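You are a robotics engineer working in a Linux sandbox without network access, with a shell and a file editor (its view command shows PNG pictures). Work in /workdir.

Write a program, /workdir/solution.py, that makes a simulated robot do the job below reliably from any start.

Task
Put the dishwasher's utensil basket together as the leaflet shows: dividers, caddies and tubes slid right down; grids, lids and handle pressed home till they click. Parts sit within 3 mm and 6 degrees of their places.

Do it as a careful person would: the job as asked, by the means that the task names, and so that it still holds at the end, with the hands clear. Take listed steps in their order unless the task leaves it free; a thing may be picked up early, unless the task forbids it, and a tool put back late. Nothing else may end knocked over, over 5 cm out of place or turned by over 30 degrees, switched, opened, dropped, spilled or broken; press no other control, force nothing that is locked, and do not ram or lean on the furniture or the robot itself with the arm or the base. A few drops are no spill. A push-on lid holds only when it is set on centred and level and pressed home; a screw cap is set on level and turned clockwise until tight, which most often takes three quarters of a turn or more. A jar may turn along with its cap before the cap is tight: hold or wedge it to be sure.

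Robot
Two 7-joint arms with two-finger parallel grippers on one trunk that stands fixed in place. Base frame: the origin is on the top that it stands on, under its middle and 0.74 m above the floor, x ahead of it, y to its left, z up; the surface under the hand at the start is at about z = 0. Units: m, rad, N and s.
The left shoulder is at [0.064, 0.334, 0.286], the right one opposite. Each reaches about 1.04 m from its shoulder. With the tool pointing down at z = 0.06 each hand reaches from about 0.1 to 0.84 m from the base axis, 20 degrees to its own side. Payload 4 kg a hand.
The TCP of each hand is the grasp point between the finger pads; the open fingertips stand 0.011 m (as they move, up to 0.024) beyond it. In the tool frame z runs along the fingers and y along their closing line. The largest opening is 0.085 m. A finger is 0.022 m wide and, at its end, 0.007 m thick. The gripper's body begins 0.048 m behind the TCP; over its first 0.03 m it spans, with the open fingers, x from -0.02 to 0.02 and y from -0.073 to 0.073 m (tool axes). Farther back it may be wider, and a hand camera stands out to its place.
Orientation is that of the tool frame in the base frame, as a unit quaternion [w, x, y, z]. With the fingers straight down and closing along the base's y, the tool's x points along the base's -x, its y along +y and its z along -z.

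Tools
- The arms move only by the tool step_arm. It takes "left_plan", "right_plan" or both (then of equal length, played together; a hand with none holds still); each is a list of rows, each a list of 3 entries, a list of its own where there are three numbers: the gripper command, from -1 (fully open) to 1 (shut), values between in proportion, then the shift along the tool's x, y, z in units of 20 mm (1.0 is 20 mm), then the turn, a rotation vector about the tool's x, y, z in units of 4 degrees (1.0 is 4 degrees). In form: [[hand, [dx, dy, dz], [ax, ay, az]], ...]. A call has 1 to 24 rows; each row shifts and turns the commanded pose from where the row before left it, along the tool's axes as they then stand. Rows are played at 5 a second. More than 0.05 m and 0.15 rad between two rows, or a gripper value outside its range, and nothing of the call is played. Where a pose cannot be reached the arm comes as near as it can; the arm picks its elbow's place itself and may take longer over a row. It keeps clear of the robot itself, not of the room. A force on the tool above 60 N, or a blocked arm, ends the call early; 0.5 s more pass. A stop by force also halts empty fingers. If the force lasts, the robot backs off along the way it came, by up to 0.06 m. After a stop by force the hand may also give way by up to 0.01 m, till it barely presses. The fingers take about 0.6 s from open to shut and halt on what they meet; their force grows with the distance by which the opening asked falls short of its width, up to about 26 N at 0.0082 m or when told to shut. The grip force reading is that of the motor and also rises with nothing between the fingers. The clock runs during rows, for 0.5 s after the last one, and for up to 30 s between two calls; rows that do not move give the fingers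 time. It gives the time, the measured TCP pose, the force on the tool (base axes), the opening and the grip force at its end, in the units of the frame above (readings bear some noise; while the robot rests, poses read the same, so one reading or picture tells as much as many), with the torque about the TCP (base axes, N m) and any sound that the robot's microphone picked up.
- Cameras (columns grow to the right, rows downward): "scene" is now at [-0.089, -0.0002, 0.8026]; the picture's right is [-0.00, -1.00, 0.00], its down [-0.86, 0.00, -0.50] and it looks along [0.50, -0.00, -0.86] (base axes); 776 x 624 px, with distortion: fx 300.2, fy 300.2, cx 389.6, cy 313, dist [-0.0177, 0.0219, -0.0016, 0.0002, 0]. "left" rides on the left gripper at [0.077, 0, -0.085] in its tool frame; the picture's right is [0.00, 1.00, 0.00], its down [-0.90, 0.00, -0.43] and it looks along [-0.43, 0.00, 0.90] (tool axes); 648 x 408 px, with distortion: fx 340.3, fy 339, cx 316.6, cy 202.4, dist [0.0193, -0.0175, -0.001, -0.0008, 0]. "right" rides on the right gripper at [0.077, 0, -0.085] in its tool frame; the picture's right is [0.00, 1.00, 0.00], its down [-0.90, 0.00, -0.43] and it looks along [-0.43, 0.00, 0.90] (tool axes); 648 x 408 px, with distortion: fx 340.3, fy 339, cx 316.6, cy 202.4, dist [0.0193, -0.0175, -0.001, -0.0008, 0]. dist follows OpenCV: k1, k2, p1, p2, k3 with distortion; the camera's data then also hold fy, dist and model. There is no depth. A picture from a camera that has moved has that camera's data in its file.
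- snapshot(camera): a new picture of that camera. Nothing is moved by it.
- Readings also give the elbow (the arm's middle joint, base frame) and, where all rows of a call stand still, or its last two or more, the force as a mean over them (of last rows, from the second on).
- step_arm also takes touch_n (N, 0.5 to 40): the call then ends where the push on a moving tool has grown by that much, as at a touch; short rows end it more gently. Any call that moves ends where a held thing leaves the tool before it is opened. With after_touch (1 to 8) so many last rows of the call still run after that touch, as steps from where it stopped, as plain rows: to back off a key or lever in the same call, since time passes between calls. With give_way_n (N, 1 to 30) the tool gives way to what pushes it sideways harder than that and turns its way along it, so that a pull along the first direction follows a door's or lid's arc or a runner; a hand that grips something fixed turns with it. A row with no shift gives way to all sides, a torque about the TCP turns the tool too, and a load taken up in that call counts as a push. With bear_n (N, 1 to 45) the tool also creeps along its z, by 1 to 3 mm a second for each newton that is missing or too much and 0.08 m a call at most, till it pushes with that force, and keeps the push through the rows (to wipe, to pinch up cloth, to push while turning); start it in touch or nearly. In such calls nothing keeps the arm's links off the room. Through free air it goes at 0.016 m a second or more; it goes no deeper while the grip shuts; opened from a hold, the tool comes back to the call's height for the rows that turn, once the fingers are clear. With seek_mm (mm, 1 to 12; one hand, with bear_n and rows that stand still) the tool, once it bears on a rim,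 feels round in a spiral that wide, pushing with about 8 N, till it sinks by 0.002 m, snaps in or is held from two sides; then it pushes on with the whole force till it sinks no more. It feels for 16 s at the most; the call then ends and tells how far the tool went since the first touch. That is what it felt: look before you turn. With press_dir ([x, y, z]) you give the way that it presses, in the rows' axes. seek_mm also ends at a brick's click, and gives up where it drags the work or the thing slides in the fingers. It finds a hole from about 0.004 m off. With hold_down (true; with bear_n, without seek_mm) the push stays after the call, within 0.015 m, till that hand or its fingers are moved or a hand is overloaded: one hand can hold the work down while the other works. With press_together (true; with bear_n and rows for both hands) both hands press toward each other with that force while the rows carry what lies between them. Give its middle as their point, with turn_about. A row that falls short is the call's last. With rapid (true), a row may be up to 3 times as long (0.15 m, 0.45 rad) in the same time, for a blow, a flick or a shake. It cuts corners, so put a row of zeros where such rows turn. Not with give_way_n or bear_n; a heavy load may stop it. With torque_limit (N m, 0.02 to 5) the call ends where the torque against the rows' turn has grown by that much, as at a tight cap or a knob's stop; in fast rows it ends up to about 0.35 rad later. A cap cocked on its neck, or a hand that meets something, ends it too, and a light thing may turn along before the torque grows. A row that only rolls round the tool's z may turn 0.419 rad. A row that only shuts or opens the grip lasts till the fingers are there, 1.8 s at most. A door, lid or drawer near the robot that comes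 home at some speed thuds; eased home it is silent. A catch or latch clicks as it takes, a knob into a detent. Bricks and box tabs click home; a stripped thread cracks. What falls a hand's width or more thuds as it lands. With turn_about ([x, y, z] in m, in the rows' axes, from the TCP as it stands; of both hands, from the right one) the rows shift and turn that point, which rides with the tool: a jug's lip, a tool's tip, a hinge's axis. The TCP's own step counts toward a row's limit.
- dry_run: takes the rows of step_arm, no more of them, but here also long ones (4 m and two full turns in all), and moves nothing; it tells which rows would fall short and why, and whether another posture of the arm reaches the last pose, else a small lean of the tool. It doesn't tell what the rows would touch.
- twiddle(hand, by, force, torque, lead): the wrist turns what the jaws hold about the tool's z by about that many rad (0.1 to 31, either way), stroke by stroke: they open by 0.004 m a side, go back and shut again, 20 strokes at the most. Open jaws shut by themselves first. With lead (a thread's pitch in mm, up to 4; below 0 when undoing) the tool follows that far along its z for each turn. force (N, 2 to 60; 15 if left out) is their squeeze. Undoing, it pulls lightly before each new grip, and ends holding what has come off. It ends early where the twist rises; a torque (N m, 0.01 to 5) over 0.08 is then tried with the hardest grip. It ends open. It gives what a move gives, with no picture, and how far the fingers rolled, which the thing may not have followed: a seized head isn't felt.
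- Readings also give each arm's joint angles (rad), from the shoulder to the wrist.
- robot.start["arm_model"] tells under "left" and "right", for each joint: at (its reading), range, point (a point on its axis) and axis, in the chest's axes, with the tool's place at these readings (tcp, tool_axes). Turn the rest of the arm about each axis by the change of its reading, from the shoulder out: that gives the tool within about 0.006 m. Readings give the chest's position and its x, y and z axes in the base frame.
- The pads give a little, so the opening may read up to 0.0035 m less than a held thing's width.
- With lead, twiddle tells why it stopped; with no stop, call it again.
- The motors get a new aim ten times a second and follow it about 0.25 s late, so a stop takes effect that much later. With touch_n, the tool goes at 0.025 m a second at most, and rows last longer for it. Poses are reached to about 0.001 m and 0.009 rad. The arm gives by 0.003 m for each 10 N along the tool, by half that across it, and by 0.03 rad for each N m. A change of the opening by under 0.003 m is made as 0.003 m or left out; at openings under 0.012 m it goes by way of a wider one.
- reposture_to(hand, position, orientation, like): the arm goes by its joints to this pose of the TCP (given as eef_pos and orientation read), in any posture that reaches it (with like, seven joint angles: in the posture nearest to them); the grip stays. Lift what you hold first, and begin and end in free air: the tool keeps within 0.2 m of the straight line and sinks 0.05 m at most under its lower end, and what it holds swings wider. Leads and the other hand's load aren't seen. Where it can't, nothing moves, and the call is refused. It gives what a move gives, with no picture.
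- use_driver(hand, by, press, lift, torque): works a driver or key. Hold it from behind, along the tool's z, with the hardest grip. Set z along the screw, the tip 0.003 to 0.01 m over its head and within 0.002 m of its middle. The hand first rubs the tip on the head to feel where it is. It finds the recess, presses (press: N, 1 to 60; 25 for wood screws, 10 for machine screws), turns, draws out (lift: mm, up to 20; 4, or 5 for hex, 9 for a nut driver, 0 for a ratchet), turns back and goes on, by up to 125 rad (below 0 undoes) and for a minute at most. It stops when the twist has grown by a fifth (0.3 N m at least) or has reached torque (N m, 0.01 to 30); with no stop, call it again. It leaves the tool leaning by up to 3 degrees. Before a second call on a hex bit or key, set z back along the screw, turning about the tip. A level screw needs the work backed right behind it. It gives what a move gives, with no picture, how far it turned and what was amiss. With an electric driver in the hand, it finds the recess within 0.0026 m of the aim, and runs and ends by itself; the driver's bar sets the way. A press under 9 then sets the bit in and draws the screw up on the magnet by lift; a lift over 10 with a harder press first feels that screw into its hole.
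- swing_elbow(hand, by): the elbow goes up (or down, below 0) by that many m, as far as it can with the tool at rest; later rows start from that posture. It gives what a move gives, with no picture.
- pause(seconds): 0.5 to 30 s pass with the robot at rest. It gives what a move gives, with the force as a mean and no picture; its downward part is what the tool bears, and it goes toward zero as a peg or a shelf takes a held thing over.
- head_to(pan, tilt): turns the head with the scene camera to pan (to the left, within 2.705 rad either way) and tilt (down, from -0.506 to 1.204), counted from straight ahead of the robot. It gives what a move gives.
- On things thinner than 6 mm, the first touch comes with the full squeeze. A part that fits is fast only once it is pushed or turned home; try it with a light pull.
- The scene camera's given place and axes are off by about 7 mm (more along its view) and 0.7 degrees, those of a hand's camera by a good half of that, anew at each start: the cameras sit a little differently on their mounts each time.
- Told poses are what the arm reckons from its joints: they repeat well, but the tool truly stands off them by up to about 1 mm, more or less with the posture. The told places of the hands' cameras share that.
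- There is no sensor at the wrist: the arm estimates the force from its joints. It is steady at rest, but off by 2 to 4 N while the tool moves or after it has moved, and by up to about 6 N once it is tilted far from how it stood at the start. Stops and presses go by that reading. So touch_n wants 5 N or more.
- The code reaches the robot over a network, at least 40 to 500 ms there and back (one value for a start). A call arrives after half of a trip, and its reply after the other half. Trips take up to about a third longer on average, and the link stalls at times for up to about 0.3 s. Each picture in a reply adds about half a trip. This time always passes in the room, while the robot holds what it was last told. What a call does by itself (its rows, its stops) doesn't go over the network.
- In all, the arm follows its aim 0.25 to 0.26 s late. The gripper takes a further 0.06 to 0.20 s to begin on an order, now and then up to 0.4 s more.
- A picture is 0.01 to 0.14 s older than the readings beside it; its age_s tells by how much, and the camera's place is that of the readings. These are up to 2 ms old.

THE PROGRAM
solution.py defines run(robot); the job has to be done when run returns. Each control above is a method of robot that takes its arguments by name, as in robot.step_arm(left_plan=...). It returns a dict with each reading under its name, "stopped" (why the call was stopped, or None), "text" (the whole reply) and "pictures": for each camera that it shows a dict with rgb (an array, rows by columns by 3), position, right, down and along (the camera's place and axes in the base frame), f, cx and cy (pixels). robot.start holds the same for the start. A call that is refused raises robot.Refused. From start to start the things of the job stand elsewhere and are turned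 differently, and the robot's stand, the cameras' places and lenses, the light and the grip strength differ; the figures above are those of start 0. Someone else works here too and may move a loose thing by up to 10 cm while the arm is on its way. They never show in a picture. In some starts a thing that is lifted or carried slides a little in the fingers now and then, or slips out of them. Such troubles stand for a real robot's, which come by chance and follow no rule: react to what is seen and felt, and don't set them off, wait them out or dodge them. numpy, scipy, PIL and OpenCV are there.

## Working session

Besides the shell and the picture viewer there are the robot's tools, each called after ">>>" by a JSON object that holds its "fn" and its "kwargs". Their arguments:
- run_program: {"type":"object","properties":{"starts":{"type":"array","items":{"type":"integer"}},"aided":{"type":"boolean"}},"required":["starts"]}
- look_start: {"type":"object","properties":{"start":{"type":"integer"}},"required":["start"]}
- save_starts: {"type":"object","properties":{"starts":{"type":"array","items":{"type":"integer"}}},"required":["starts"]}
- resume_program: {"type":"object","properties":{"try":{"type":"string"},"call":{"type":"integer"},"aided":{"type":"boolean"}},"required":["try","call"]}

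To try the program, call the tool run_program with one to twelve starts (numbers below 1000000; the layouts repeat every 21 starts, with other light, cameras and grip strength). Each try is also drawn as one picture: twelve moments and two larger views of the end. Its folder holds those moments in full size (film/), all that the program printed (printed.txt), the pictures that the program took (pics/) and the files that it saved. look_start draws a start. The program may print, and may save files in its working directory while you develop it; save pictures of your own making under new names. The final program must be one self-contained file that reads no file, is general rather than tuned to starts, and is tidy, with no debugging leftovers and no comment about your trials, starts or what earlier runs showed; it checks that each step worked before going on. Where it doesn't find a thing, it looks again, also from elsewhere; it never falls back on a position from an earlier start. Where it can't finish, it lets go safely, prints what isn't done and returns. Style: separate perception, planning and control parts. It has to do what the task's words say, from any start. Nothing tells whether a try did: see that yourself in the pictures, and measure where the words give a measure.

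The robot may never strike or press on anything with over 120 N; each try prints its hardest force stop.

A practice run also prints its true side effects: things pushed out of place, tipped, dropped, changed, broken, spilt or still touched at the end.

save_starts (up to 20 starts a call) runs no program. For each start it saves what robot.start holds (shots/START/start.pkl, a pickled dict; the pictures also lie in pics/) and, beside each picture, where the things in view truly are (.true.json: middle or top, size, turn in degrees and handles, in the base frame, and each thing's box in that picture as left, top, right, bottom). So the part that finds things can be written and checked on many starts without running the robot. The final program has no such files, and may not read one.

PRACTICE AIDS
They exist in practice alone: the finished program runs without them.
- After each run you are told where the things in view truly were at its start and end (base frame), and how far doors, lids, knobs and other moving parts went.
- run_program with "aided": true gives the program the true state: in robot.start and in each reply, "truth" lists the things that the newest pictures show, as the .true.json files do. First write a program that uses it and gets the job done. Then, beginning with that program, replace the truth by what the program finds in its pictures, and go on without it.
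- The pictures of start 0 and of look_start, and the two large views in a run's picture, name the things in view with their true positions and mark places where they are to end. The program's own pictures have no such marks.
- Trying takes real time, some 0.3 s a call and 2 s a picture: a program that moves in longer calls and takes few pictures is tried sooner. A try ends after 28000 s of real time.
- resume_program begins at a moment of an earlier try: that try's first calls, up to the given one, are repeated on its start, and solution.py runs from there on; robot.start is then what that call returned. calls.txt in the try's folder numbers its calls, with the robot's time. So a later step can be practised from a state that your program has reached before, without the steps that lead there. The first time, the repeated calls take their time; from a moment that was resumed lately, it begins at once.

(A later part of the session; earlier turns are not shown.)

>>> {"fn": "run_program", "kwargs": {"starts": [1,2,4,7,9,10,12,13,15,17], "aided": true}}

```text
start 1: the program ran to its end; ended at 94 s after 47 calls; force stops 0; side effects: none; picture: runs/010_start1/film.png
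truly, at the start (base frame, m): utensil basket middle [0.448, 0.058, 0.05], turned -92.0 degrees; basket divider middle [0.4, 0.475, 0.052], turned -90.0 degrees; side caddy middle [0.277, 0.484, 0.039], turned -168.0 degrees; chopstick tube middle [0.456, -0.19, 0.044], turned -180.0 degrees; basket divider middle [0.4, 0.4, 0.052], turned -90.0 degrees; side caddy middle [0.246, 0.329, 0.039], turned 176.0 degrees; chopstick tube middle [0.456, -0.27, 0.044], turned -180.0 degrees; caddy lid middle [0.36, -0.23, 0.017], turned -90.0 degrees; fork grid middle [0.245, -0.152, 0.017], turned -90.0 degrees; spoon grid middle [0.148, -0.248, 0.013], turned 175.0 degrees; caddy lid middle [0.36, -0.308, 0.017], turned -90.0 degrees; fork grid middle [0.245, -0.308, 0.017], turned -90.0 degrees; spoon grid middle [0.37, -0.152, 0.017], turned -90.0 degrees; basket handle middle [0.4, 0.324, 0.082], turned -90.0 degrees; utensil basket leaflet middle [0.626, 0.105, 0.133], turned -87.0 degrees; grid tray middle [0.34, -0.23, 0.006], turned -90.0 degrees
truly, at the end (base frame, m): utensil basket middle [0.448, 0.058, 0.05], turned -92.0 degrees; basket divider middle [0.4, 0.475, 0.052], turned -90.0 degrees; side caddy middle [0.277, 0.484, 0.039], turned -168.0 degrees; chopstick tube middle [0.456, -0.19, 0.044], turned -180.0 degrees; basket divider middle [0.4, 0.4, 0.052], turned -90.0 degrees; side caddy middle [0.246, 0.329, 0.039], turned 176.0 degrees; chopstick tube middle [0.456, -0.27, 0.044], turned -180.0 degrees; caddy lid middle [0.36, -0.23, 0.017], turned -90.0 degrees; fork grid middle [0.245, -0.152, 0.017], turned -90.0 degrees; spoon grid middle [0.148, -0.248, 0.013], turned 175.0 degrees; caddy lid middle [0.36, -0.308, 0.017], turned -90.0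 degrees; fork grid middle [0.245, -0.308, 0.017], turned -90.0 degrees; spoon grid middle [0.37, -0.152, 0.017], turned -90.0 degrees; basket handle middle [0.4, 0.324, 0.082], turned -90.0 degrees; utensil basket leaflet middle [0.626, 0.105, 0.133], turned -87.0 degrees; divider tray middle [0.34, 0.4, 0.012], turned -90.0 degrees
[[ 0.00000227 -0.90330366 -0.42900174  0.0767    ]
 [ 0.99999998  0.0000929  -0.00019033  0.0011    ]
 [ 0.00021178 -0.42900173  0.90330364 -0.0843    ]
 [ 0.          0.          0.          1.        ]] [[ 0.00028561 -0.90339431 -0.42881073  0.07653125]
 [ 0.99999995  0.00030692  0.00001947  0.0008    ]
 [ 0.00011402 -0.42881071  0.90339435 -0.08445323]
 [ 0.          0.          0.          1.        ]]
[-0.286 -0.052 -0.166  1.869 -0.009  1.325  1.691]
[-0.323  0.162 -1.019  1.723  0.138  1.337  0.848]

start 2: the program ran to its end; ended at 103 s after 47 calls; force stops 0; side effects: none; picture: runs/010_start2/film.png
truly, at the start (base frame, m): utensil basket middle [0.416, 0.052, 0.05], turned 66.0 degrees; basket divider middle [0.424, 0.438, 0.052], turned -91.0 degrees; chopstick tube middle [0.456, -0.19, 0.044], turned -180.0 degrees; basket divider middle [0.423, 0.363, 0.052], turned -91.0 degrees; side caddy middle [0.274, 0.31, 0.039], turned -1.0 degrees; chopstick tube middle [0.456, -0.27, 0.044], turned -180.0 degrees; caddy lid middle [0.36, -0.23, 0.017], turned -90.0 degrees; fork grid middle [0.186, -0.162, 0.017], turned 79.0 degrees; spoon grid middle [0.245, -0.23, 0.017], turned -90.0 degrees; caddy lid middle [0.36, -0.308, 0.017], turned -90.0 degrees; fork grid middle [0.245, -0.308, 0.017], turned -90.0 degrees; spoon grid middle [0.37, -0.152, 0.017], turned -90.0 degrees; basket handle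 middle [0.422, 0.287, 0.082], turned -91.0 degrees; utensil basket leaflet middle [0.64, 0.085, 0.133], turned -90.0 degrees; grid tray middle [0.34, -0.23, 0.006], turned -90.0 degrees
truly, at the end (base frame, m): utensil basket middle [0.416, 0.052, 0.05], turned 66.0 degrees; basket divider middle [0.424, 0.438, 0.052], turned -91.0 degrees; side caddy middle [0.238, 0.581, 0.035], turned 141.0 degrees; chopstick tube middle [0.456, -0.19, 0.044], turned -180.0 degrees; basket divider middle [0.423, 0.363, 0.052], turned -91.0 degrees; side caddy middle [0.274, 0.31, 0.039], turned -1.0 degrees; chopstick tube middle [0.456, -0.27, 0.044], turned -180.0 degrees; caddy lid middle [0.36, -0.23, 0.017], turned -90.0 degrees; fork grid middle [0.186, -0.162, 0.017], turned 79.0 degrees; spoon grid middle [0.245, -0.23, 0.017], turned -90.0 degrees; caddy lid middle [0.36, -0.308, 0.017], turned -90.0 degrees; fork grid middle [0.245, -0.308, 0.017], turned -90.0 degrees; spoon grid middle [0.37, -0.152, 0.017], turned -90.0 degrees; basket handle middle [0.422, 0.287, 0.082], turned -91.0 degrees; utensil basket leaflet middle [0.64, 0.085, 0.133], turned -90.0 degrees; divider tray middle [0.363, 0.364, 0.012], turned -91.0 degrees
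[[-0.00070905 -0.90307276 -0.42948701  0.07640162]
 [ 0.99999962 -0.00085603  0.00014905 -0.0008162 ]
 [-0.00050226 -0.42948674  0.90307303 -0.08449838]
 [ 0.          0.          0.          1.        ]] [[-0.0005951  -0.90327889 -0.42905349  0.07693125]
 [ 0.99999975 -0.00070691  0.00010124 -0.0009    ]
 [-0.00039475 -0.42905332  0.90327908 -0.08445403]
 [ 0.          0.          0.          1.        ]]
[-0.279 -0.049 -0.157  1.866 -0.009  1.325  1.696]
[ 0.058  0.093 -0.555  1.737  0.047  1.323  0.946]

start 4: the program ran to its end; ended at 103 s after 47 calls; force stops 0; side effects: none; picture: runs/010_start4/film.png
truly, at the start (base frame, m): utensil basket middle [0.428, 0.142, 0.05], turned -89.0 degrees; basket divider middle [0.402, 0.513, 0.052], turned -86.0 degrees; side caddy middle [0.29, 0.507, 0.039], turned 127.0 degrees; chopstick tube middle [0.456, -0.14, 0.044], turned -180.0 degrees; basket divider middle [0.407, 0.438, 0.052], turned -86.0 degrees; side caddy middle [0.325, 0.359, 0.039], turned -80.0 degrees; chopstick tube middle [0.456, -0.22, 0.044], turned -180.0 degrees; caddy lid middle [0.36, -0.18, 0.017], turned -90.0 degrees; fork grid middle [0.177, -0.102, 0.017], turned -74.0 degrees; spoon grid middle [0.245, -0.18, 0.017], turned -90.0 degrees; caddy lid middle [0.36, -0.258, 0.017], turned -90.0 degrees; fork grid middle [0.245, -0.258, 0.017], turned -90.0 degrees; spoon grid middle [0.37, -0.102, 0.017], turned -90.0 degrees; basket handle middle [0.413, 0.362, 0.082], turned -86.0 degrees; utensil basket leaflet middle [0.64, 0.239, 0.133], turned -90.0 degrees; grid tray middle [0.34, -0.18, 0.006], turned -90.0 degrees
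truly, at the end (base frame, m): utensil basket middle [0.428, 0.142, 0.05], turned -89.0 degrees; basket divider middle [0.402, 0.513, 0.052], turned -86.0 degrees; side caddy middle [0.29, 0.507, 0.039], turned 127.0 degrees; chopstick tube middle [0.456, -0.14, 0.044], turned -180.0 degrees; basket divider middle [0.407, 0.438, 0.052], turned -86.0 degrees; side caddy middle [0.325, 0.359, 0.039], turned -80.0 degrees; chopstick tube middle [0.456, -0.22, 0.044], turned -180.0 degrees; caddy lid middle [0.36, -0.18, 0.017], turned -90.0 degrees; fork grid middle [0.177, -0.102, 0.017], turned -74.0 degrees; spoon grid middle [0.245, -0.18, 0.017], turned -90.0 degrees; caddy lid middle [0.36, -0.258, 0.017], turned -90.0 degrees; fork grid middle [0.245, -0.258, 0.017], turned -90.0 degrees; spoon grid middle [0.37, -0.102, 0.017], turned -90.0 degrees; basket handle middle [0.413, 0.362, 0.082], turned -86.0 degrees; utensil basket leaflet middle [0.64, 0.239, 0.133], turned -90.0 degrees; divider tray middle [0.348, 0.434, 0.012], turned -86.0 degrees
[[-0.00132899 -0.90253386 -0.43061683  0.0757    ]
 [ 0.99999873 -0.00158045  0.00022624 -0.0002    ]
 [-0.00088476 -0.43061598  0.90253481 -0.0848    ]
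 [ 0.          0.          0.          1.        ]] [[ 0.0001925  -0.90216343 -0.43139438  0.0760311 ]
 [ 0.99999906 -0.00041094  0.00130562 -0.00045223]
 [-0.00135516 -0.43139422  0.90216251 -0.08415223]
 [ 0.          0.          0.          1.        ]]
[-0.293 -0.052 -0.169  1.869 -0.012  1.323  1.698]
[-0.494  0.62  -1.756  1.724  0.613  1.553  0.251]

start 7: the program ran to its end; ended at 100 s after 47 calls; force stops 0; side effects: none; picture: runs/010_start7/film.png
truly, at the start (base frame, m): utensil basket middle [0.445, 0.104, 0.05], turned -91.0 degrees; basket divider middle [0.407, 0.522, 0.052], turned -95.0 degrees; side caddy middle [0.23, 0.541, 0.039], turned -154.0 degrees; chopstick tube middle [0.441, -0.202, 0.044], turned 172.0 degrees; basket divider middle [0.4, 0.447, 0.052], turned -95.0 degrees; side caddy middle [0.248, 0.378, 0.039], turned 16.0 degrees; chopstick tube middle [0.43, -0.281, 0.044], turned 172.0 degrees; caddy lid middle [0.341, -0.228, 0.017], turned -98.0 degrees; fork grid middle [0.253, -0.158, 0.017], turned 0.0 degrees; spoon grid middle [0.145, -0.208, 0.016], turned -96.0 degrees; caddy lid middle [0.33, -0.305, 0.017], turned -98.0 degrees; fork grid middle [0.216, -0.289, 0.017], turned -98.0 degrees; spoon grid middle [0.362, -0.152, 0.017], turned -98.0 degrees; basket handle middle [0.393, 0.371, 0.082], turned -95.0 degrees; utensil basket leaflet middle [0.631, 0.199, 0.133], turned -93.0 degrees; grid tray middle [0.321, -0.225, 0.006], turned -98.0 degrees
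truly, at the end (base frame, m): utensil basket middle [0.445, 0.104, 0.05], turned -91.0 degrees; basket divider middle [0.407, 0.522, 0.052], turned -95.0 degrees; side caddy middle [0.23, 0.541, 0.039], turned -154.0 degrees; chopstick tube middle [0.441, -0.202, 0.044], turned 172.0 degrees; basket divider middle [0.4, 0.447, 0.052], turned -95.0 degrees; side caddy middle [0.248, 0.378, 0.039], turned 16.0 degrees; chopstick tube middle [0.43, -0.281, 0.044], turned 172.0 degrees; caddy lid middle [0.341, -0.228, 0.017], turned -98.0 degrees; fork grid middle [0.253, -0.158, 0.017], turned 0.0 degrees; spoon grid middle [0.145, -0.208, 0.016], turned -96.0 degrees; caddy lid middle [0.33, -0.305, 0.017], turned -98.0 degrees; fork grid middle [0.216, -0.289, 0.017], turned -98.0 degrees; spoon grid middle [0.362, -0.152, 0.017], turned -98.0 degrees; basket handle middle [0.393, 0.371, 0.082], turned -95.0 degrees; utensil basket leaflet middle [0.631, 0.199, 0.133], turned -93.0 degrees; divider tray middle [0.34, 0.453, 0.012], turned -95.0 degrees
[[ 0.0000347  -0.90307295 -0.42948719  0.0759    ]
 [ 0.99999919  0.00057916 -0.00113698  0.        ]
 [ 0.00127552 -0.4294868   0.90307224 -0.0846    ]
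 [ 0.          0.          0.          1.        ]] [[ 0.00081963 -0.90354677 -0.42848869  0.07603125]
 [ 0.99999861  0.00136227 -0.00095976 -0.0002    ]
 [ 0.0014509  -0.42848731  0.90354664 -0.08445223]
 [ 0.          0.          0.          1.        ]]
[-0.297 -0.052 -0.173  1.869 -0.01   1.321  1.691]
[-0.321  0.155 -1.018  1.726  0.141  1.333  0.848]

start 9: the program ran to its end; ended at 94 s after 47 calls; force stops 0; side effects: none; picture: runs/010_start9/film.png
truly, at the start (base frame, m): utensil basket middle [0.438, 0.193, 0.05], turned 87.0 degrees; basket divider middle [0.4, 0.525, 0.052], turned -90.0 degrees; side caddy middle [0.291, 0.517, 0.039], turned -23.0 degrees; chopstick tube middle [0.456, -0.14, 0.044], turned -180.0 degrees; basket divider middle [0.4, 0.45, 0.052], turned -90.0 degrees; side caddy middle [0.301, 0.417, 0.039], turned 130.0 degrees; chopstick tube middle [0.456, -0.22, 0.044], turned -180.0 degrees; caddy lid middle [0.36, -0.18, 0.017], turned -90.0 degrees; fork grid middle [0.245, -0.102, 0.017], turned -90.0 degrees; spoon grid middle [0.245, -0.18, 0.017], turned -90.0 degrees; caddy lid middle [0.36, -0.258, 0.017], turned -90.0 degrees; fork grid middle [0.245, -0.258, 0.017], turned -90.0 degrees; spoon grid middle [0.37, -0.102, 0.017], turned -90.0 degrees; basket handle middle [0.4, 0.374, 0.082], turned -90.0 degrees; utensil basket leaflet middle [0.625, 0.153, 0.133], turned -87.0 degrees; grid tray middle [0.34, -0.18, 0.006], turned -90.0 degrees
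truly, at the end (base frame, m): utensil basket middle [0.438, 0.193, 0.05], turned 87.0 degrees; basket divider middle [0.4, 0.525, 0.052], turned -90.0 degrees; side caddy middle [0.291, 0.517, 0.039], turned -23.0 degrees; chopstick tube middle [0.456, -0.14, 0.044], turned -180.0 degrees; basket divider middle [0.4, 0.45, 0.052], turned -90.0 degrees; side caddy middle [0.301, 0.417, 0.039], turned 130.0 degrees; chopstick tube middle [0.456, -0.22, 0.044], turned -180.0 degrees; caddy lid middle [0.36, -0.18, 0.017], turned -90.0 degrees; fork grid middle [0.245, -0.102, 0.017], turned -90.0 degrees; spoon grid middle [0.245, -0.18, 0.017], turned -90.0 degrees; caddy lid middle [0.36, -0.258, 0.017], turned -90.0 degrees; fork grid middle [0.245, -0.258, 0.017], turned -90.0 degrees; spoon grid middle [0.37, -0.102, 0.017], turned -90.0 degrees; basket handle middle [0.4, 0.374, 0.082], turned -90.0 degrees; utensil basket leaflet middle [0.625, 0.153, 0.133], turned -87.0 degrees; divider tray middle [0.34, 0.45, 0.012], turned -90.0 degrees
[[-0.00131856 -0.90295777 -0.42972727  0.0769    ]
 [ 0.99999909 -0.0010725  -0.00081479  0.001     ]
 [ 0.00027484 -0.42972796  0.90295836 -0.0845    ]
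 [ 0.          0.          0.          1.        ]] [[-0.00211969 -0.90253205 -0.43061748  0.07680221]
 [ 0.99999748 -0.00159232 -0.00158509  0.0011148 ]
 [ 0.00074491 -0.43061975  0.90253314 -0.08419779]
 [ 0.          0.          0.          1.        ]]
[-0.288 -0.052 -0.164  1.869 -0.009  1.323  1.7  ]
[-0.531  0.311 -1.407  1.723  0.314  1.375  0.639]

start 10: the program ran to its end; ended at 109 s after 47 calls; force stops 0; side effects: none; picture: runs/010_start10/film.png
truly, at the start (base frame, m): utensil basket middle [0.457, 0.091, 0.05], turned 93.0 degrees; basket divider middle [0.392, 0.521, 0.052], turned -94.0 degrees; side caddy middle [0.259, 0.528, 0.039], turned 152.0 degrees; chopstick tube middle [0.456, -0.14, 0.044], turned -180.0 degrees; basket divider middle [0.387, 0.446, 0.052], turned -94.0 degrees; side caddy middle [0.27, 0.377, 0.039], turned -47.0 degrees; chopstick tube middle [0.456, -0.22, 0.044], turned -180.0 degrees; caddy lid middle [0.36, -0.18, 0.017], turned -90.0 degrees; fork grid middle [0.081, -0.12, 0.013], turned 11.0 degrees; spoon grid middle [0.245, -0.18, 0.017], turned -90.0 degrees; caddy lid middle [0.36, -0.258, 0.017], turned -90.0 degrees; fork grid middle [0.245, -0.258, 0.017], turned -90.0 degrees; spoon grid middle [0.37, -0.102, 0.017], turned -90.0 degrees; basket handle middle [0.382, 0.37, 0.082], turned -94.0 degrees; utensil basket leaflet middle [0.627, 0.167, 0.133], turned -90.0 degrees; grid tray middle [0.34, -0.18, 0.006], turned -90.0 degrees
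truly, at the end (base frame, m): utensil basket middle [0.457, 0.091, 0.05], turned 93.0 degrees; basket divider middle [0.392, 0.521, 0.052], turned -94.0 degrees; side caddy middle [0.259, 0.528, 0.039], turned 152.0 degrees; chopstick tube middle [0.456, -0.14, 0.044], turned -180.0 degrees; basket divider middle [0.387, 0.446, 0.052], turned -94.0 degrees; side caddy middle [0.27, 0.377, 0.039], turned -47.0 degrees; chopstick tube middle [0.456, -0.22, 0.044], turned -180.0 degrees; caddy lid middle [0.36, -0.18, 0.017], turned -90.0 degrees; fork grid middle [0.081, -0.12, 0.013], turned 11.0 degrees; spoon grid middle [0.245, -0.18, 0.017], turned -90.0 degrees; caddy lid middle [0.36, -0.258, 0.017], turned -90.0 degrees; fork grid middle [0.245, -0.258, 0.017], turned -90.0 degrees; spoon grid middle [0.37, -0.102, 0.017], turned -90.0 degrees; basket handle middle [0.382, 0.37, 0.082], turned -94.0 degrees; utensil basket leaflet middle [0.627, 0.167, 0.133], turned -90.0 degrees; divider tray middle [0.327, 0.45, 0.012], turned -94.0 degrees
[[ 0.00031249 -0.90263629 -0.43040403  0.07606945]
 [ 0.9999997   0.00058553 -0.00050193  0.0007    ]
 [ 0.00070508 -0.43040374  0.90263621 -0.08464803]
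 [ 0.          0.          0.          1.        ]] [[-0.00011665 -0.90259232 -0.43049634  0.0759    ]
 [ 0.99999999 -0.00009513 -0.00007152  0.0003    ]
 [ 0.0000236  -0.43049634  0.90259232 -0.0845    ]
 [ 0.          0.          0.          1.        ]]
[-0.288 -0.054 -0.166  1.869 -0.01   1.325  1.693]
[-0.492  0.627 -1.761  1.724  0.618  1.557  0.251]

start 12: the program ran to its end; ended at 112 s after 47 calls; force stops 0; side effects: none; picture: runs/010_start12/film.png
truly, at the start (base frame, m): utensil basket middle [0.425, 0.169, 0.05], turned 108.0 degrees; basket divider middle [0.409, 0.514, 0.052], turned -89.0 degrees; side caddy middle [0.26, 0.492, 0.039], turned 1.0 degrees; chopstick tube middle [0.456, -0.14, 0.044], turned -180.0 degrees; basket divider middle [0.41, 0.439, 0.052], turned -89.0 degrees; side caddy middle [0.287, 0.389, 0.039], turned -77.0 degrees; chopstick tube middle [0.456, -0.22, 0.044], turned -180.0 degrees; caddy lid middle [0.36, -0.18, 0.017], turned -90.0 degrees; fork grid middle [0.245, -0.102, 0.017], turned -90.0 degrees; spoon grid middle [0.245, -0.18, 0.017], turned -90.0 degrees; caddy lid middle [0.36, -0.258, 0.017], turned -90.0 degrees; fork grid middle [0.245, -0.258, 0.017], turned -90.0 degrees; spoon grid middle [0.37, -0.102, 0.017], turned -90.0 degrees; basket handle middle [0.411, 0.363, 0.082], turned -89.0 degrees; grid tray middle [0.34, -0.18, 0.006], turned -90.0 degrees; utensil basket leaflet middle [0.631, 0.149, 0.133], turned -90.0 degrees
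truly, at the end (base frame, m): utensil basket middle [0.425, 0.169, 0.05], turned 108.0 degrees; basket divider middle [0.409, 0.514, 0.052], turned -89.0 degrees; side caddy middle [0.26, 0.492, 0.039], turned 1.0 degrees; chopstick tube middle [0.456, -0.14, 0.044], turned -180.0 degrees; basket divider middle [0.41, 0.439, 0.052], turned -89.0 degrees; side caddy middle [0.287, 0.389, 0.039], turned -77.0 degrees; chopstick tube middle [0.456, -0.22, 0.044], turned -180.0 degrees; caddy lid middle [0.36, -0.18, 0.017], turned -90.0 degrees; fork grid middle [0.245, -0.102, 0.017], turned -90.0 degrees; spoon grid middle [0.245, -0.18, 0.017], turned -90.0 degrees; caddy lid middle [0.36, -0.258, 0.017], turned -90.0 degrees; fork grid middle [0.245, -0.258, 0.017], turned -90.0 degrees; spoon grid middle [0.37, -0.102, 0.017], turned -90.0 degrees; basket handle middle [0.411, 0.363, 0.082], turned -89.0 degrees; utensil basket leaflet middle [0.631, 0.149, 0.133], turned -90.0 degrees; divider tray middle [0.35, 0.438, 0.012], turned -89.0 degrees
[[-0.00312461 -0.90215152 -0.431408    0.07636925]
 [ 0.99999358 -0.00206303 -0.00292861 -0.0011    ]
 [ 0.00175204 -0.43141439  0.90215218 -0.08454743]
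 [ 0.          0.          0.          1.        ]] [[-0.0021707  -0.90226245 -0.43118182  0.0763    ]
 [ 0.99999761 -0.00184933 -0.0011645  -0.0014    ]
 [ 0.00025329 -0.43118332  0.90226431 -0.0842    ]
 [ 0.          0.          0.          1.        ]]
[-0.29  -0.054 -0.168  1.868 -0.01   1.325  1.695]
[-0.52   0.553 -1.689  1.723  0.55   1.501  0.335]

start 13: the program ran to its end; ended at 104 s after 47 calls; force stops 0; side effects: none; picture: runs/010_start13/film.png
truly, at the start (base frame, m): utensil basket middle [0.431, 0.157, 0.05], turned -85.0 degrees; basket divider middle [0.413, 0.509, 0.052], turned -90.0 degrees; side caddy middle [0.182, 0.612, 0.035], turned 161.0 degrees; chopstick tube middle [0.457, -0.177, 0.044], turned 178.0 degrees; basket divider middle [0.414, 0.434, 0.052], turned -90.0 degrees; side caddy middle [0.229, 0.351, 0.039], turned 24.0 degrees; chopstick tube middle [0.454, -0.257, 0.044], turned 178.0 degrees; caddy lid middle [0.36, -0.214, 0.017], turned -92.0 degrees; fork grid middle [0.247, -0.132, 0.017], turned -92.0 degrees; spoon grid middle [0.178, -0.215, 0.017], turned 82.0 degrees; caddy lid middle [0.357, -0.292, 0.017], turned -92.0 degrees; fork grid middle [0.242, -0.288, 0.017], turned -92.0 degrees; spoon grid middle [0.372, -0.136, 0.017], turned -92.0 degrees; basket handle middle [0.414, 0.358, 0.082], turned -90.0 degrees; grid tray middle [0.34, -0.213, 0.006], turned -92.0 degrees; utensil basket leaflet middle [0.638, 0.158, 0.133], turned -88.0 degrees
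truly, at the end (base frame, m): utensil basket middle [0.431, 0.157, 0.05], turned -85.0 degrees; basket divider middle [0.413, 0.509, 0.052], turned -90.0 degrees; side caddy middle [0.182, 0.612, 0.035], turned 161.0 degrees; chopstick tube middle [0.457, -0.177, 0.044], turned 178.0 degrees; basket divider middle [0.414, 0.434, 0.052], turned -90.0 degrees; side caddy middle [0.229, 0.351, 0.039], turned 24.0 degrees; chopstick tube middle [0.454, -0.257, 0.044], turned 178.0 degrees; caddy lid middle [0.36, -0.214, 0.017], turned -92.0 degrees; fork grid middle [0.247, -0.132, 0.017], turned -92.0 degrees; spoon grid middle [0.178, -0.215, 0.017], turned 82.0 degrees; caddy lid middle [0.357, -0.292, 0.017], turned -92.0 degrees; fork grid middle [0.242, -0.288, 0.017], turned -92.0 degrees; spoon grid middle [0.372, -0.136, 0.017], turned -92.0 degrees; basket handle middle [0.414, 0.358, 0.082], turned -90.0 degrees; utensil basket leaflet middle [0.638, 0.158, 0.133], turned -88.0 degrees; divider tray middle [0.354, 0.434, 0.012], turned -90.0 degrees
[[ 0.00016663 -0.90301572 -0.42960747  0.0756    ]
 [ 0.99999998  0.00011882  0.00013811 -0.0001    ]
 [-0.00007367 -0.42960749  0.90301573 -0.0846    ]
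 [ 0.          0.          0.          1.        ]] [[ 0.00016898 -0.90278477 -0.43009258  0.076     ]
 [ 0.99999998  0.00009887  0.00018534 -0.000032  ]
 [-0.0001248  -0.43009261  0.90278477 -0.08400023]
 [ 0.          0.          0.          1.        ]]
[-0.258 -0.052 -0.136  1.869 -0.01   1.325  1.693]
[-0.499  0.606 -1.738  1.723  0.597  1.541  0.278]

start 15: the program ran to its end; ended at 95 s after 47 calls; force stops 0; side effects: none; picture: runs/010_start15/film.png
truly, at the start (base frame, m): utensil basket middle [0.445, 0.146, 0.05], turned -89.0 degrees; basket divider middle [0.427, 0.522, 0.052], turned -91.0 degrees; side caddy middle [0.293, 0.522, 0.039], turned 145.0 degrees; chopstick tube middle [0.443, -0.19, 0.044], turned 173.0 degrees; basket divider middle [0.426, 0.447, 0.052], turned -91.0 degrees; side caddy middle [0.24, 0.393, 0.039], turned 17.0 degrees; chopstick tube middle [0.433, -0.269, 0.044], turned 173.0 degrees; caddy lid middle [0.343, -0.217, 0.017], turned -97.0 degrees; fork grid middle [0.146, -0.11, 0.015], turned -83.0 degrees; spoon grid middle [0.266, -0.201, 0.017], turned -1.0 degrees; caddy lid middle [0.333, -0.295, 0.017], turned -97.0 degrees; fork grid middle [0.219, -0.28, 0.017], turned -97.0 degrees; spoon grid middle [0.363, -0.141, 0.017], turned -97.0 degrees; basket handle middle [0.424, 0.37, 0.082], turned -91.0 degrees; utensil basket leaflet middle [0.64, 0.135, 0.133], turned -90.0 degrees; grid tray middle [0.323, -0.215, 0.006], turned -97.0 degrees
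truly, at the end (base frame, m): utensil basket middle [0.445, 0.146, 0.05], turned -89.0 degrees; basket divider middle [0.427, 0.522, 0.052], turned -91.0 degrees; side caddy middle [0.293, 0.522, 0.039], turned 145.0 degrees; chopstick tube middle [0.443, -0.19, 0.044], turned 173.0 degrees; basket divider middle [0.426, 0.447, 0.052], turned -91.0 degrees; side caddy middle [0.24, 0.393, 0.039], turned 17.0 degrees; chopstick tube middle [0.433, -0.269, 0.044], turned 173.0 degrees; caddy lid middle [0.343, -0.217, 0.017], turned -97.0 degrees; fork grid middle [0.146, -0.11, 0.015], turned -83.0 degrees; spoon grid middle [0.266, -0.201, 0.017], turned -1.0 degrees; caddy lid middle [0.333, -0.295, 0.017], turned -97.0 degrees; fork grid middle [0.219, -0.28, 0.017], turned -97.0 degrees; spoon grid middle [0.363, -0.141, 0.017], turned -97.0 degrees; basket handle middle [0.424, 0.37, 0.082], turned -91.0 degrees; utensil basket leaflet middle [0.64, 0.135, 0.133], turned -90.0 degrees; divider tray middle [0.366, 0.448, 0.012], turned -91.0 degrees
[[ 0.00109051 -0.90225164 -0.43120852  0.07797009]
 [ 0.99999817  0.00030543  0.00188988  0.00054423]
 [-0.00157344 -0.43120979  0.90225032 -0.08434423]
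 [ 0.          0.          0.          1.        ]] [[ 0.00120409 -0.90286231 -0.42992813  0.0776    ]
 [ 0.99999662  0.0000973   0.00259633  0.001     ]
 [-0.0023023  -0.42992981  0.90285938 -0.0841    ]
 [ 0.          0.          0.          1.        ]]
[-0.309 -0.054 -0.185  1.871 -0.01   1.321  1.695]
[ 0.009  0.094 -0.609  1.737  0.058  1.323  0.942]

start 17: the program ran to its end; ended at 99 s after 47 calls; force stops 0; side effects: none; picture: runs/010_start17/film.png
truly, at the start (base frame, m): utensil basket middle [0.433, 0.177, 0.05], turned -75.0 degrees; basket divider middle [0.404, 0.518, 0.052], turned -91.0 degrees; side caddy middle [0.29, 0.512, 0.039], turned 118.0 degrees; chopstick tube middle [0.457, -0.158, 0.044], turned 179.0 degrees; basket divider middle [0.404, 0.443, 0.052], turned -91.0 degrees; side caddy middle [0.222, 0.371, 0.039], turned 83.0 degrees; chopstick tube middle [0.456, -0.238, 0.044], turned 179.0 degrees; caddy lid middle [0.361, -0.197, 0.017], turned -91.0 degrees; fork grid middle [0.247, -0.117, 0.017], turned -91.0 degrees; spoon grid middle [0.246, -0.194, 0.017], turned -91.0 degrees; caddy lid middle [0.36, -0.275, 0.017], turned -91.0 degrees; fork grid middle [0.245, -0.272, 0.017], turned -91.0 degrees; spoon grid middle [0.372, -0.119, 0.017], turned -91.0 degrees; basket handle middle [0.403, 0.367, 0.082], turned -91.0 degrees; utensil basket leaflet middle [0.631, 0.136, 0.133], turned -89.0 degrees; grid tray middle [0.341, -0.196, 0.006], turned -91.0 degrees
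truly, at the end (base frame, m): utensil basket middle [0.433, 0.177, 0.05], turned -75.0 degrees; basket divider middle [0.404, 0.518, 0.052], turned -91.0 degrees; side caddy middle [0.29, 0.512, 0.039], turned 118.0 degrees; chopstick tube middle [0.457, -0.158, 0.044], turned 179.0 degrees; basket divider middle [0.404, 0.443, 0.052], turned -91.0 degrees; side caddy middle [0.222, 0.371, 0.039], turned 83.0 degrees; chopstick tube middle [0.456, -0.238, 0.044], turned 179.0 degrees; caddy lid middle [0.361, -0.197, 0.017], turned -91.0 degrees; fork grid middle [0.247, -0.117, 0.017], turned -91.0 degrees; spoon grid middle [0.246, -0.194, 0.017], turned -91.0 degrees; caddy lid middle [0.36, -0.275, 0.017], turned -91.0 degrees; fork grid middle [0.245, -0.272, 0.017], turned -91.0 degrees; spoon grid middle [0.372, -0.119, 0.017], turned -91.0 degrees; basket handle middle [0.403, 0.367, 0.082], turned -91.0 degrees; utensil basket leaflet middle [0.631, 0.136, 0.133], turned -89.0 degrees; divider tray middle [0.344, 0.444, 0.012], turned -91.0 degrees
[[ 0.0009882  -0.90296307 -0.42971701  0.07746789]
 [ 0.99999948  0.00099766  0.00020328 -0.00055477]
 [ 0.00024515 -0.42971699  0.90296359 -0.08434523]
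 [ 0.          0.          0.          1.        ]] [[-0.00017381 -0.90316375 -0.42929618  0.07743164]
 [ 0.99999983 -0.00039801  0.00043247 -0.0006    ]
 [-0.00056145 -0.42929603  0.90316367 -0.08425503]
 [ 0.          0.          0.          1.        ]]
[-0.225 -0.051 -0.11   1.866 -0.002  1.326  1.689]
[-0.525  0.55  -1.693  1.726  0.548  1.499  0.335]
```

```bash
cd /workdir; ls -ld --time-style=full-iso runs/01*
```

```text
drwxr-xr-x 4 agent agent 4096 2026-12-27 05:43:58.998667450 +0000 runs/010_start1
drwxr-xr-x 4 agent agent 4096 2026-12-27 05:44:42.970669057 +0000 runs/010_start10
drwxr-xr-x 4 agent agent 4096 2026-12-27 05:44:27.218668482 +0000 runs/010_start12
drwxr-xr-x 4 agent agent 4096 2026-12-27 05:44:27.062668476 +0000 runs/010_start13
drwxr-xr-x 4 agent agent 4096 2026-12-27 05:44:22.946668326 +0000 runs/010_start15
drwxr-xr-x 4 agent agent 4096 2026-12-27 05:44:01.022667524 +0000 runs/010_start17
drwxr-xr-x 4 agent agent 4096 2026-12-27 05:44:02.074667563 +0000 runs/010_start2
drwxr-xr-x 4 agent agent 4096 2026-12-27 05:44:39.618668935 +0000 runs/010_start4
drwxr-xr-x 4 agent agent 4096 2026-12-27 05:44:02.114667564 +0000 runs/010_start7
drwxr-xr-x 4 agent agent 4096 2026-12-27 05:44:20.774668246 +0000 runs/010_start9
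```

```bash
cd /workdir; ls dev dev/src dev/exp; wc -l dev/src/*.py
```

```text
dev:
build.py
cal0.pkl
cal0.py
cal1.pkl
cal1.py
crop.py
dims.py
dv.py
exp
lib0.py
meas.py
mont.py
ov0.py
src
t1.py
t2.py
t3.py
t4.py

dev/exp:
x1.py
x2.py
x3.py

dev/src:
a_geometry.py
b_shapes.py
c_vision.py
e_kinematics.py
g_arm.py
  111 dev/src/a_geometry.py
  206 dev/src/b_shapes.py
  271 dev/src/c_vision.py
   74 dev/src/e_kinematics.py
   84 dev/src/g_arm.py
  746 total
```

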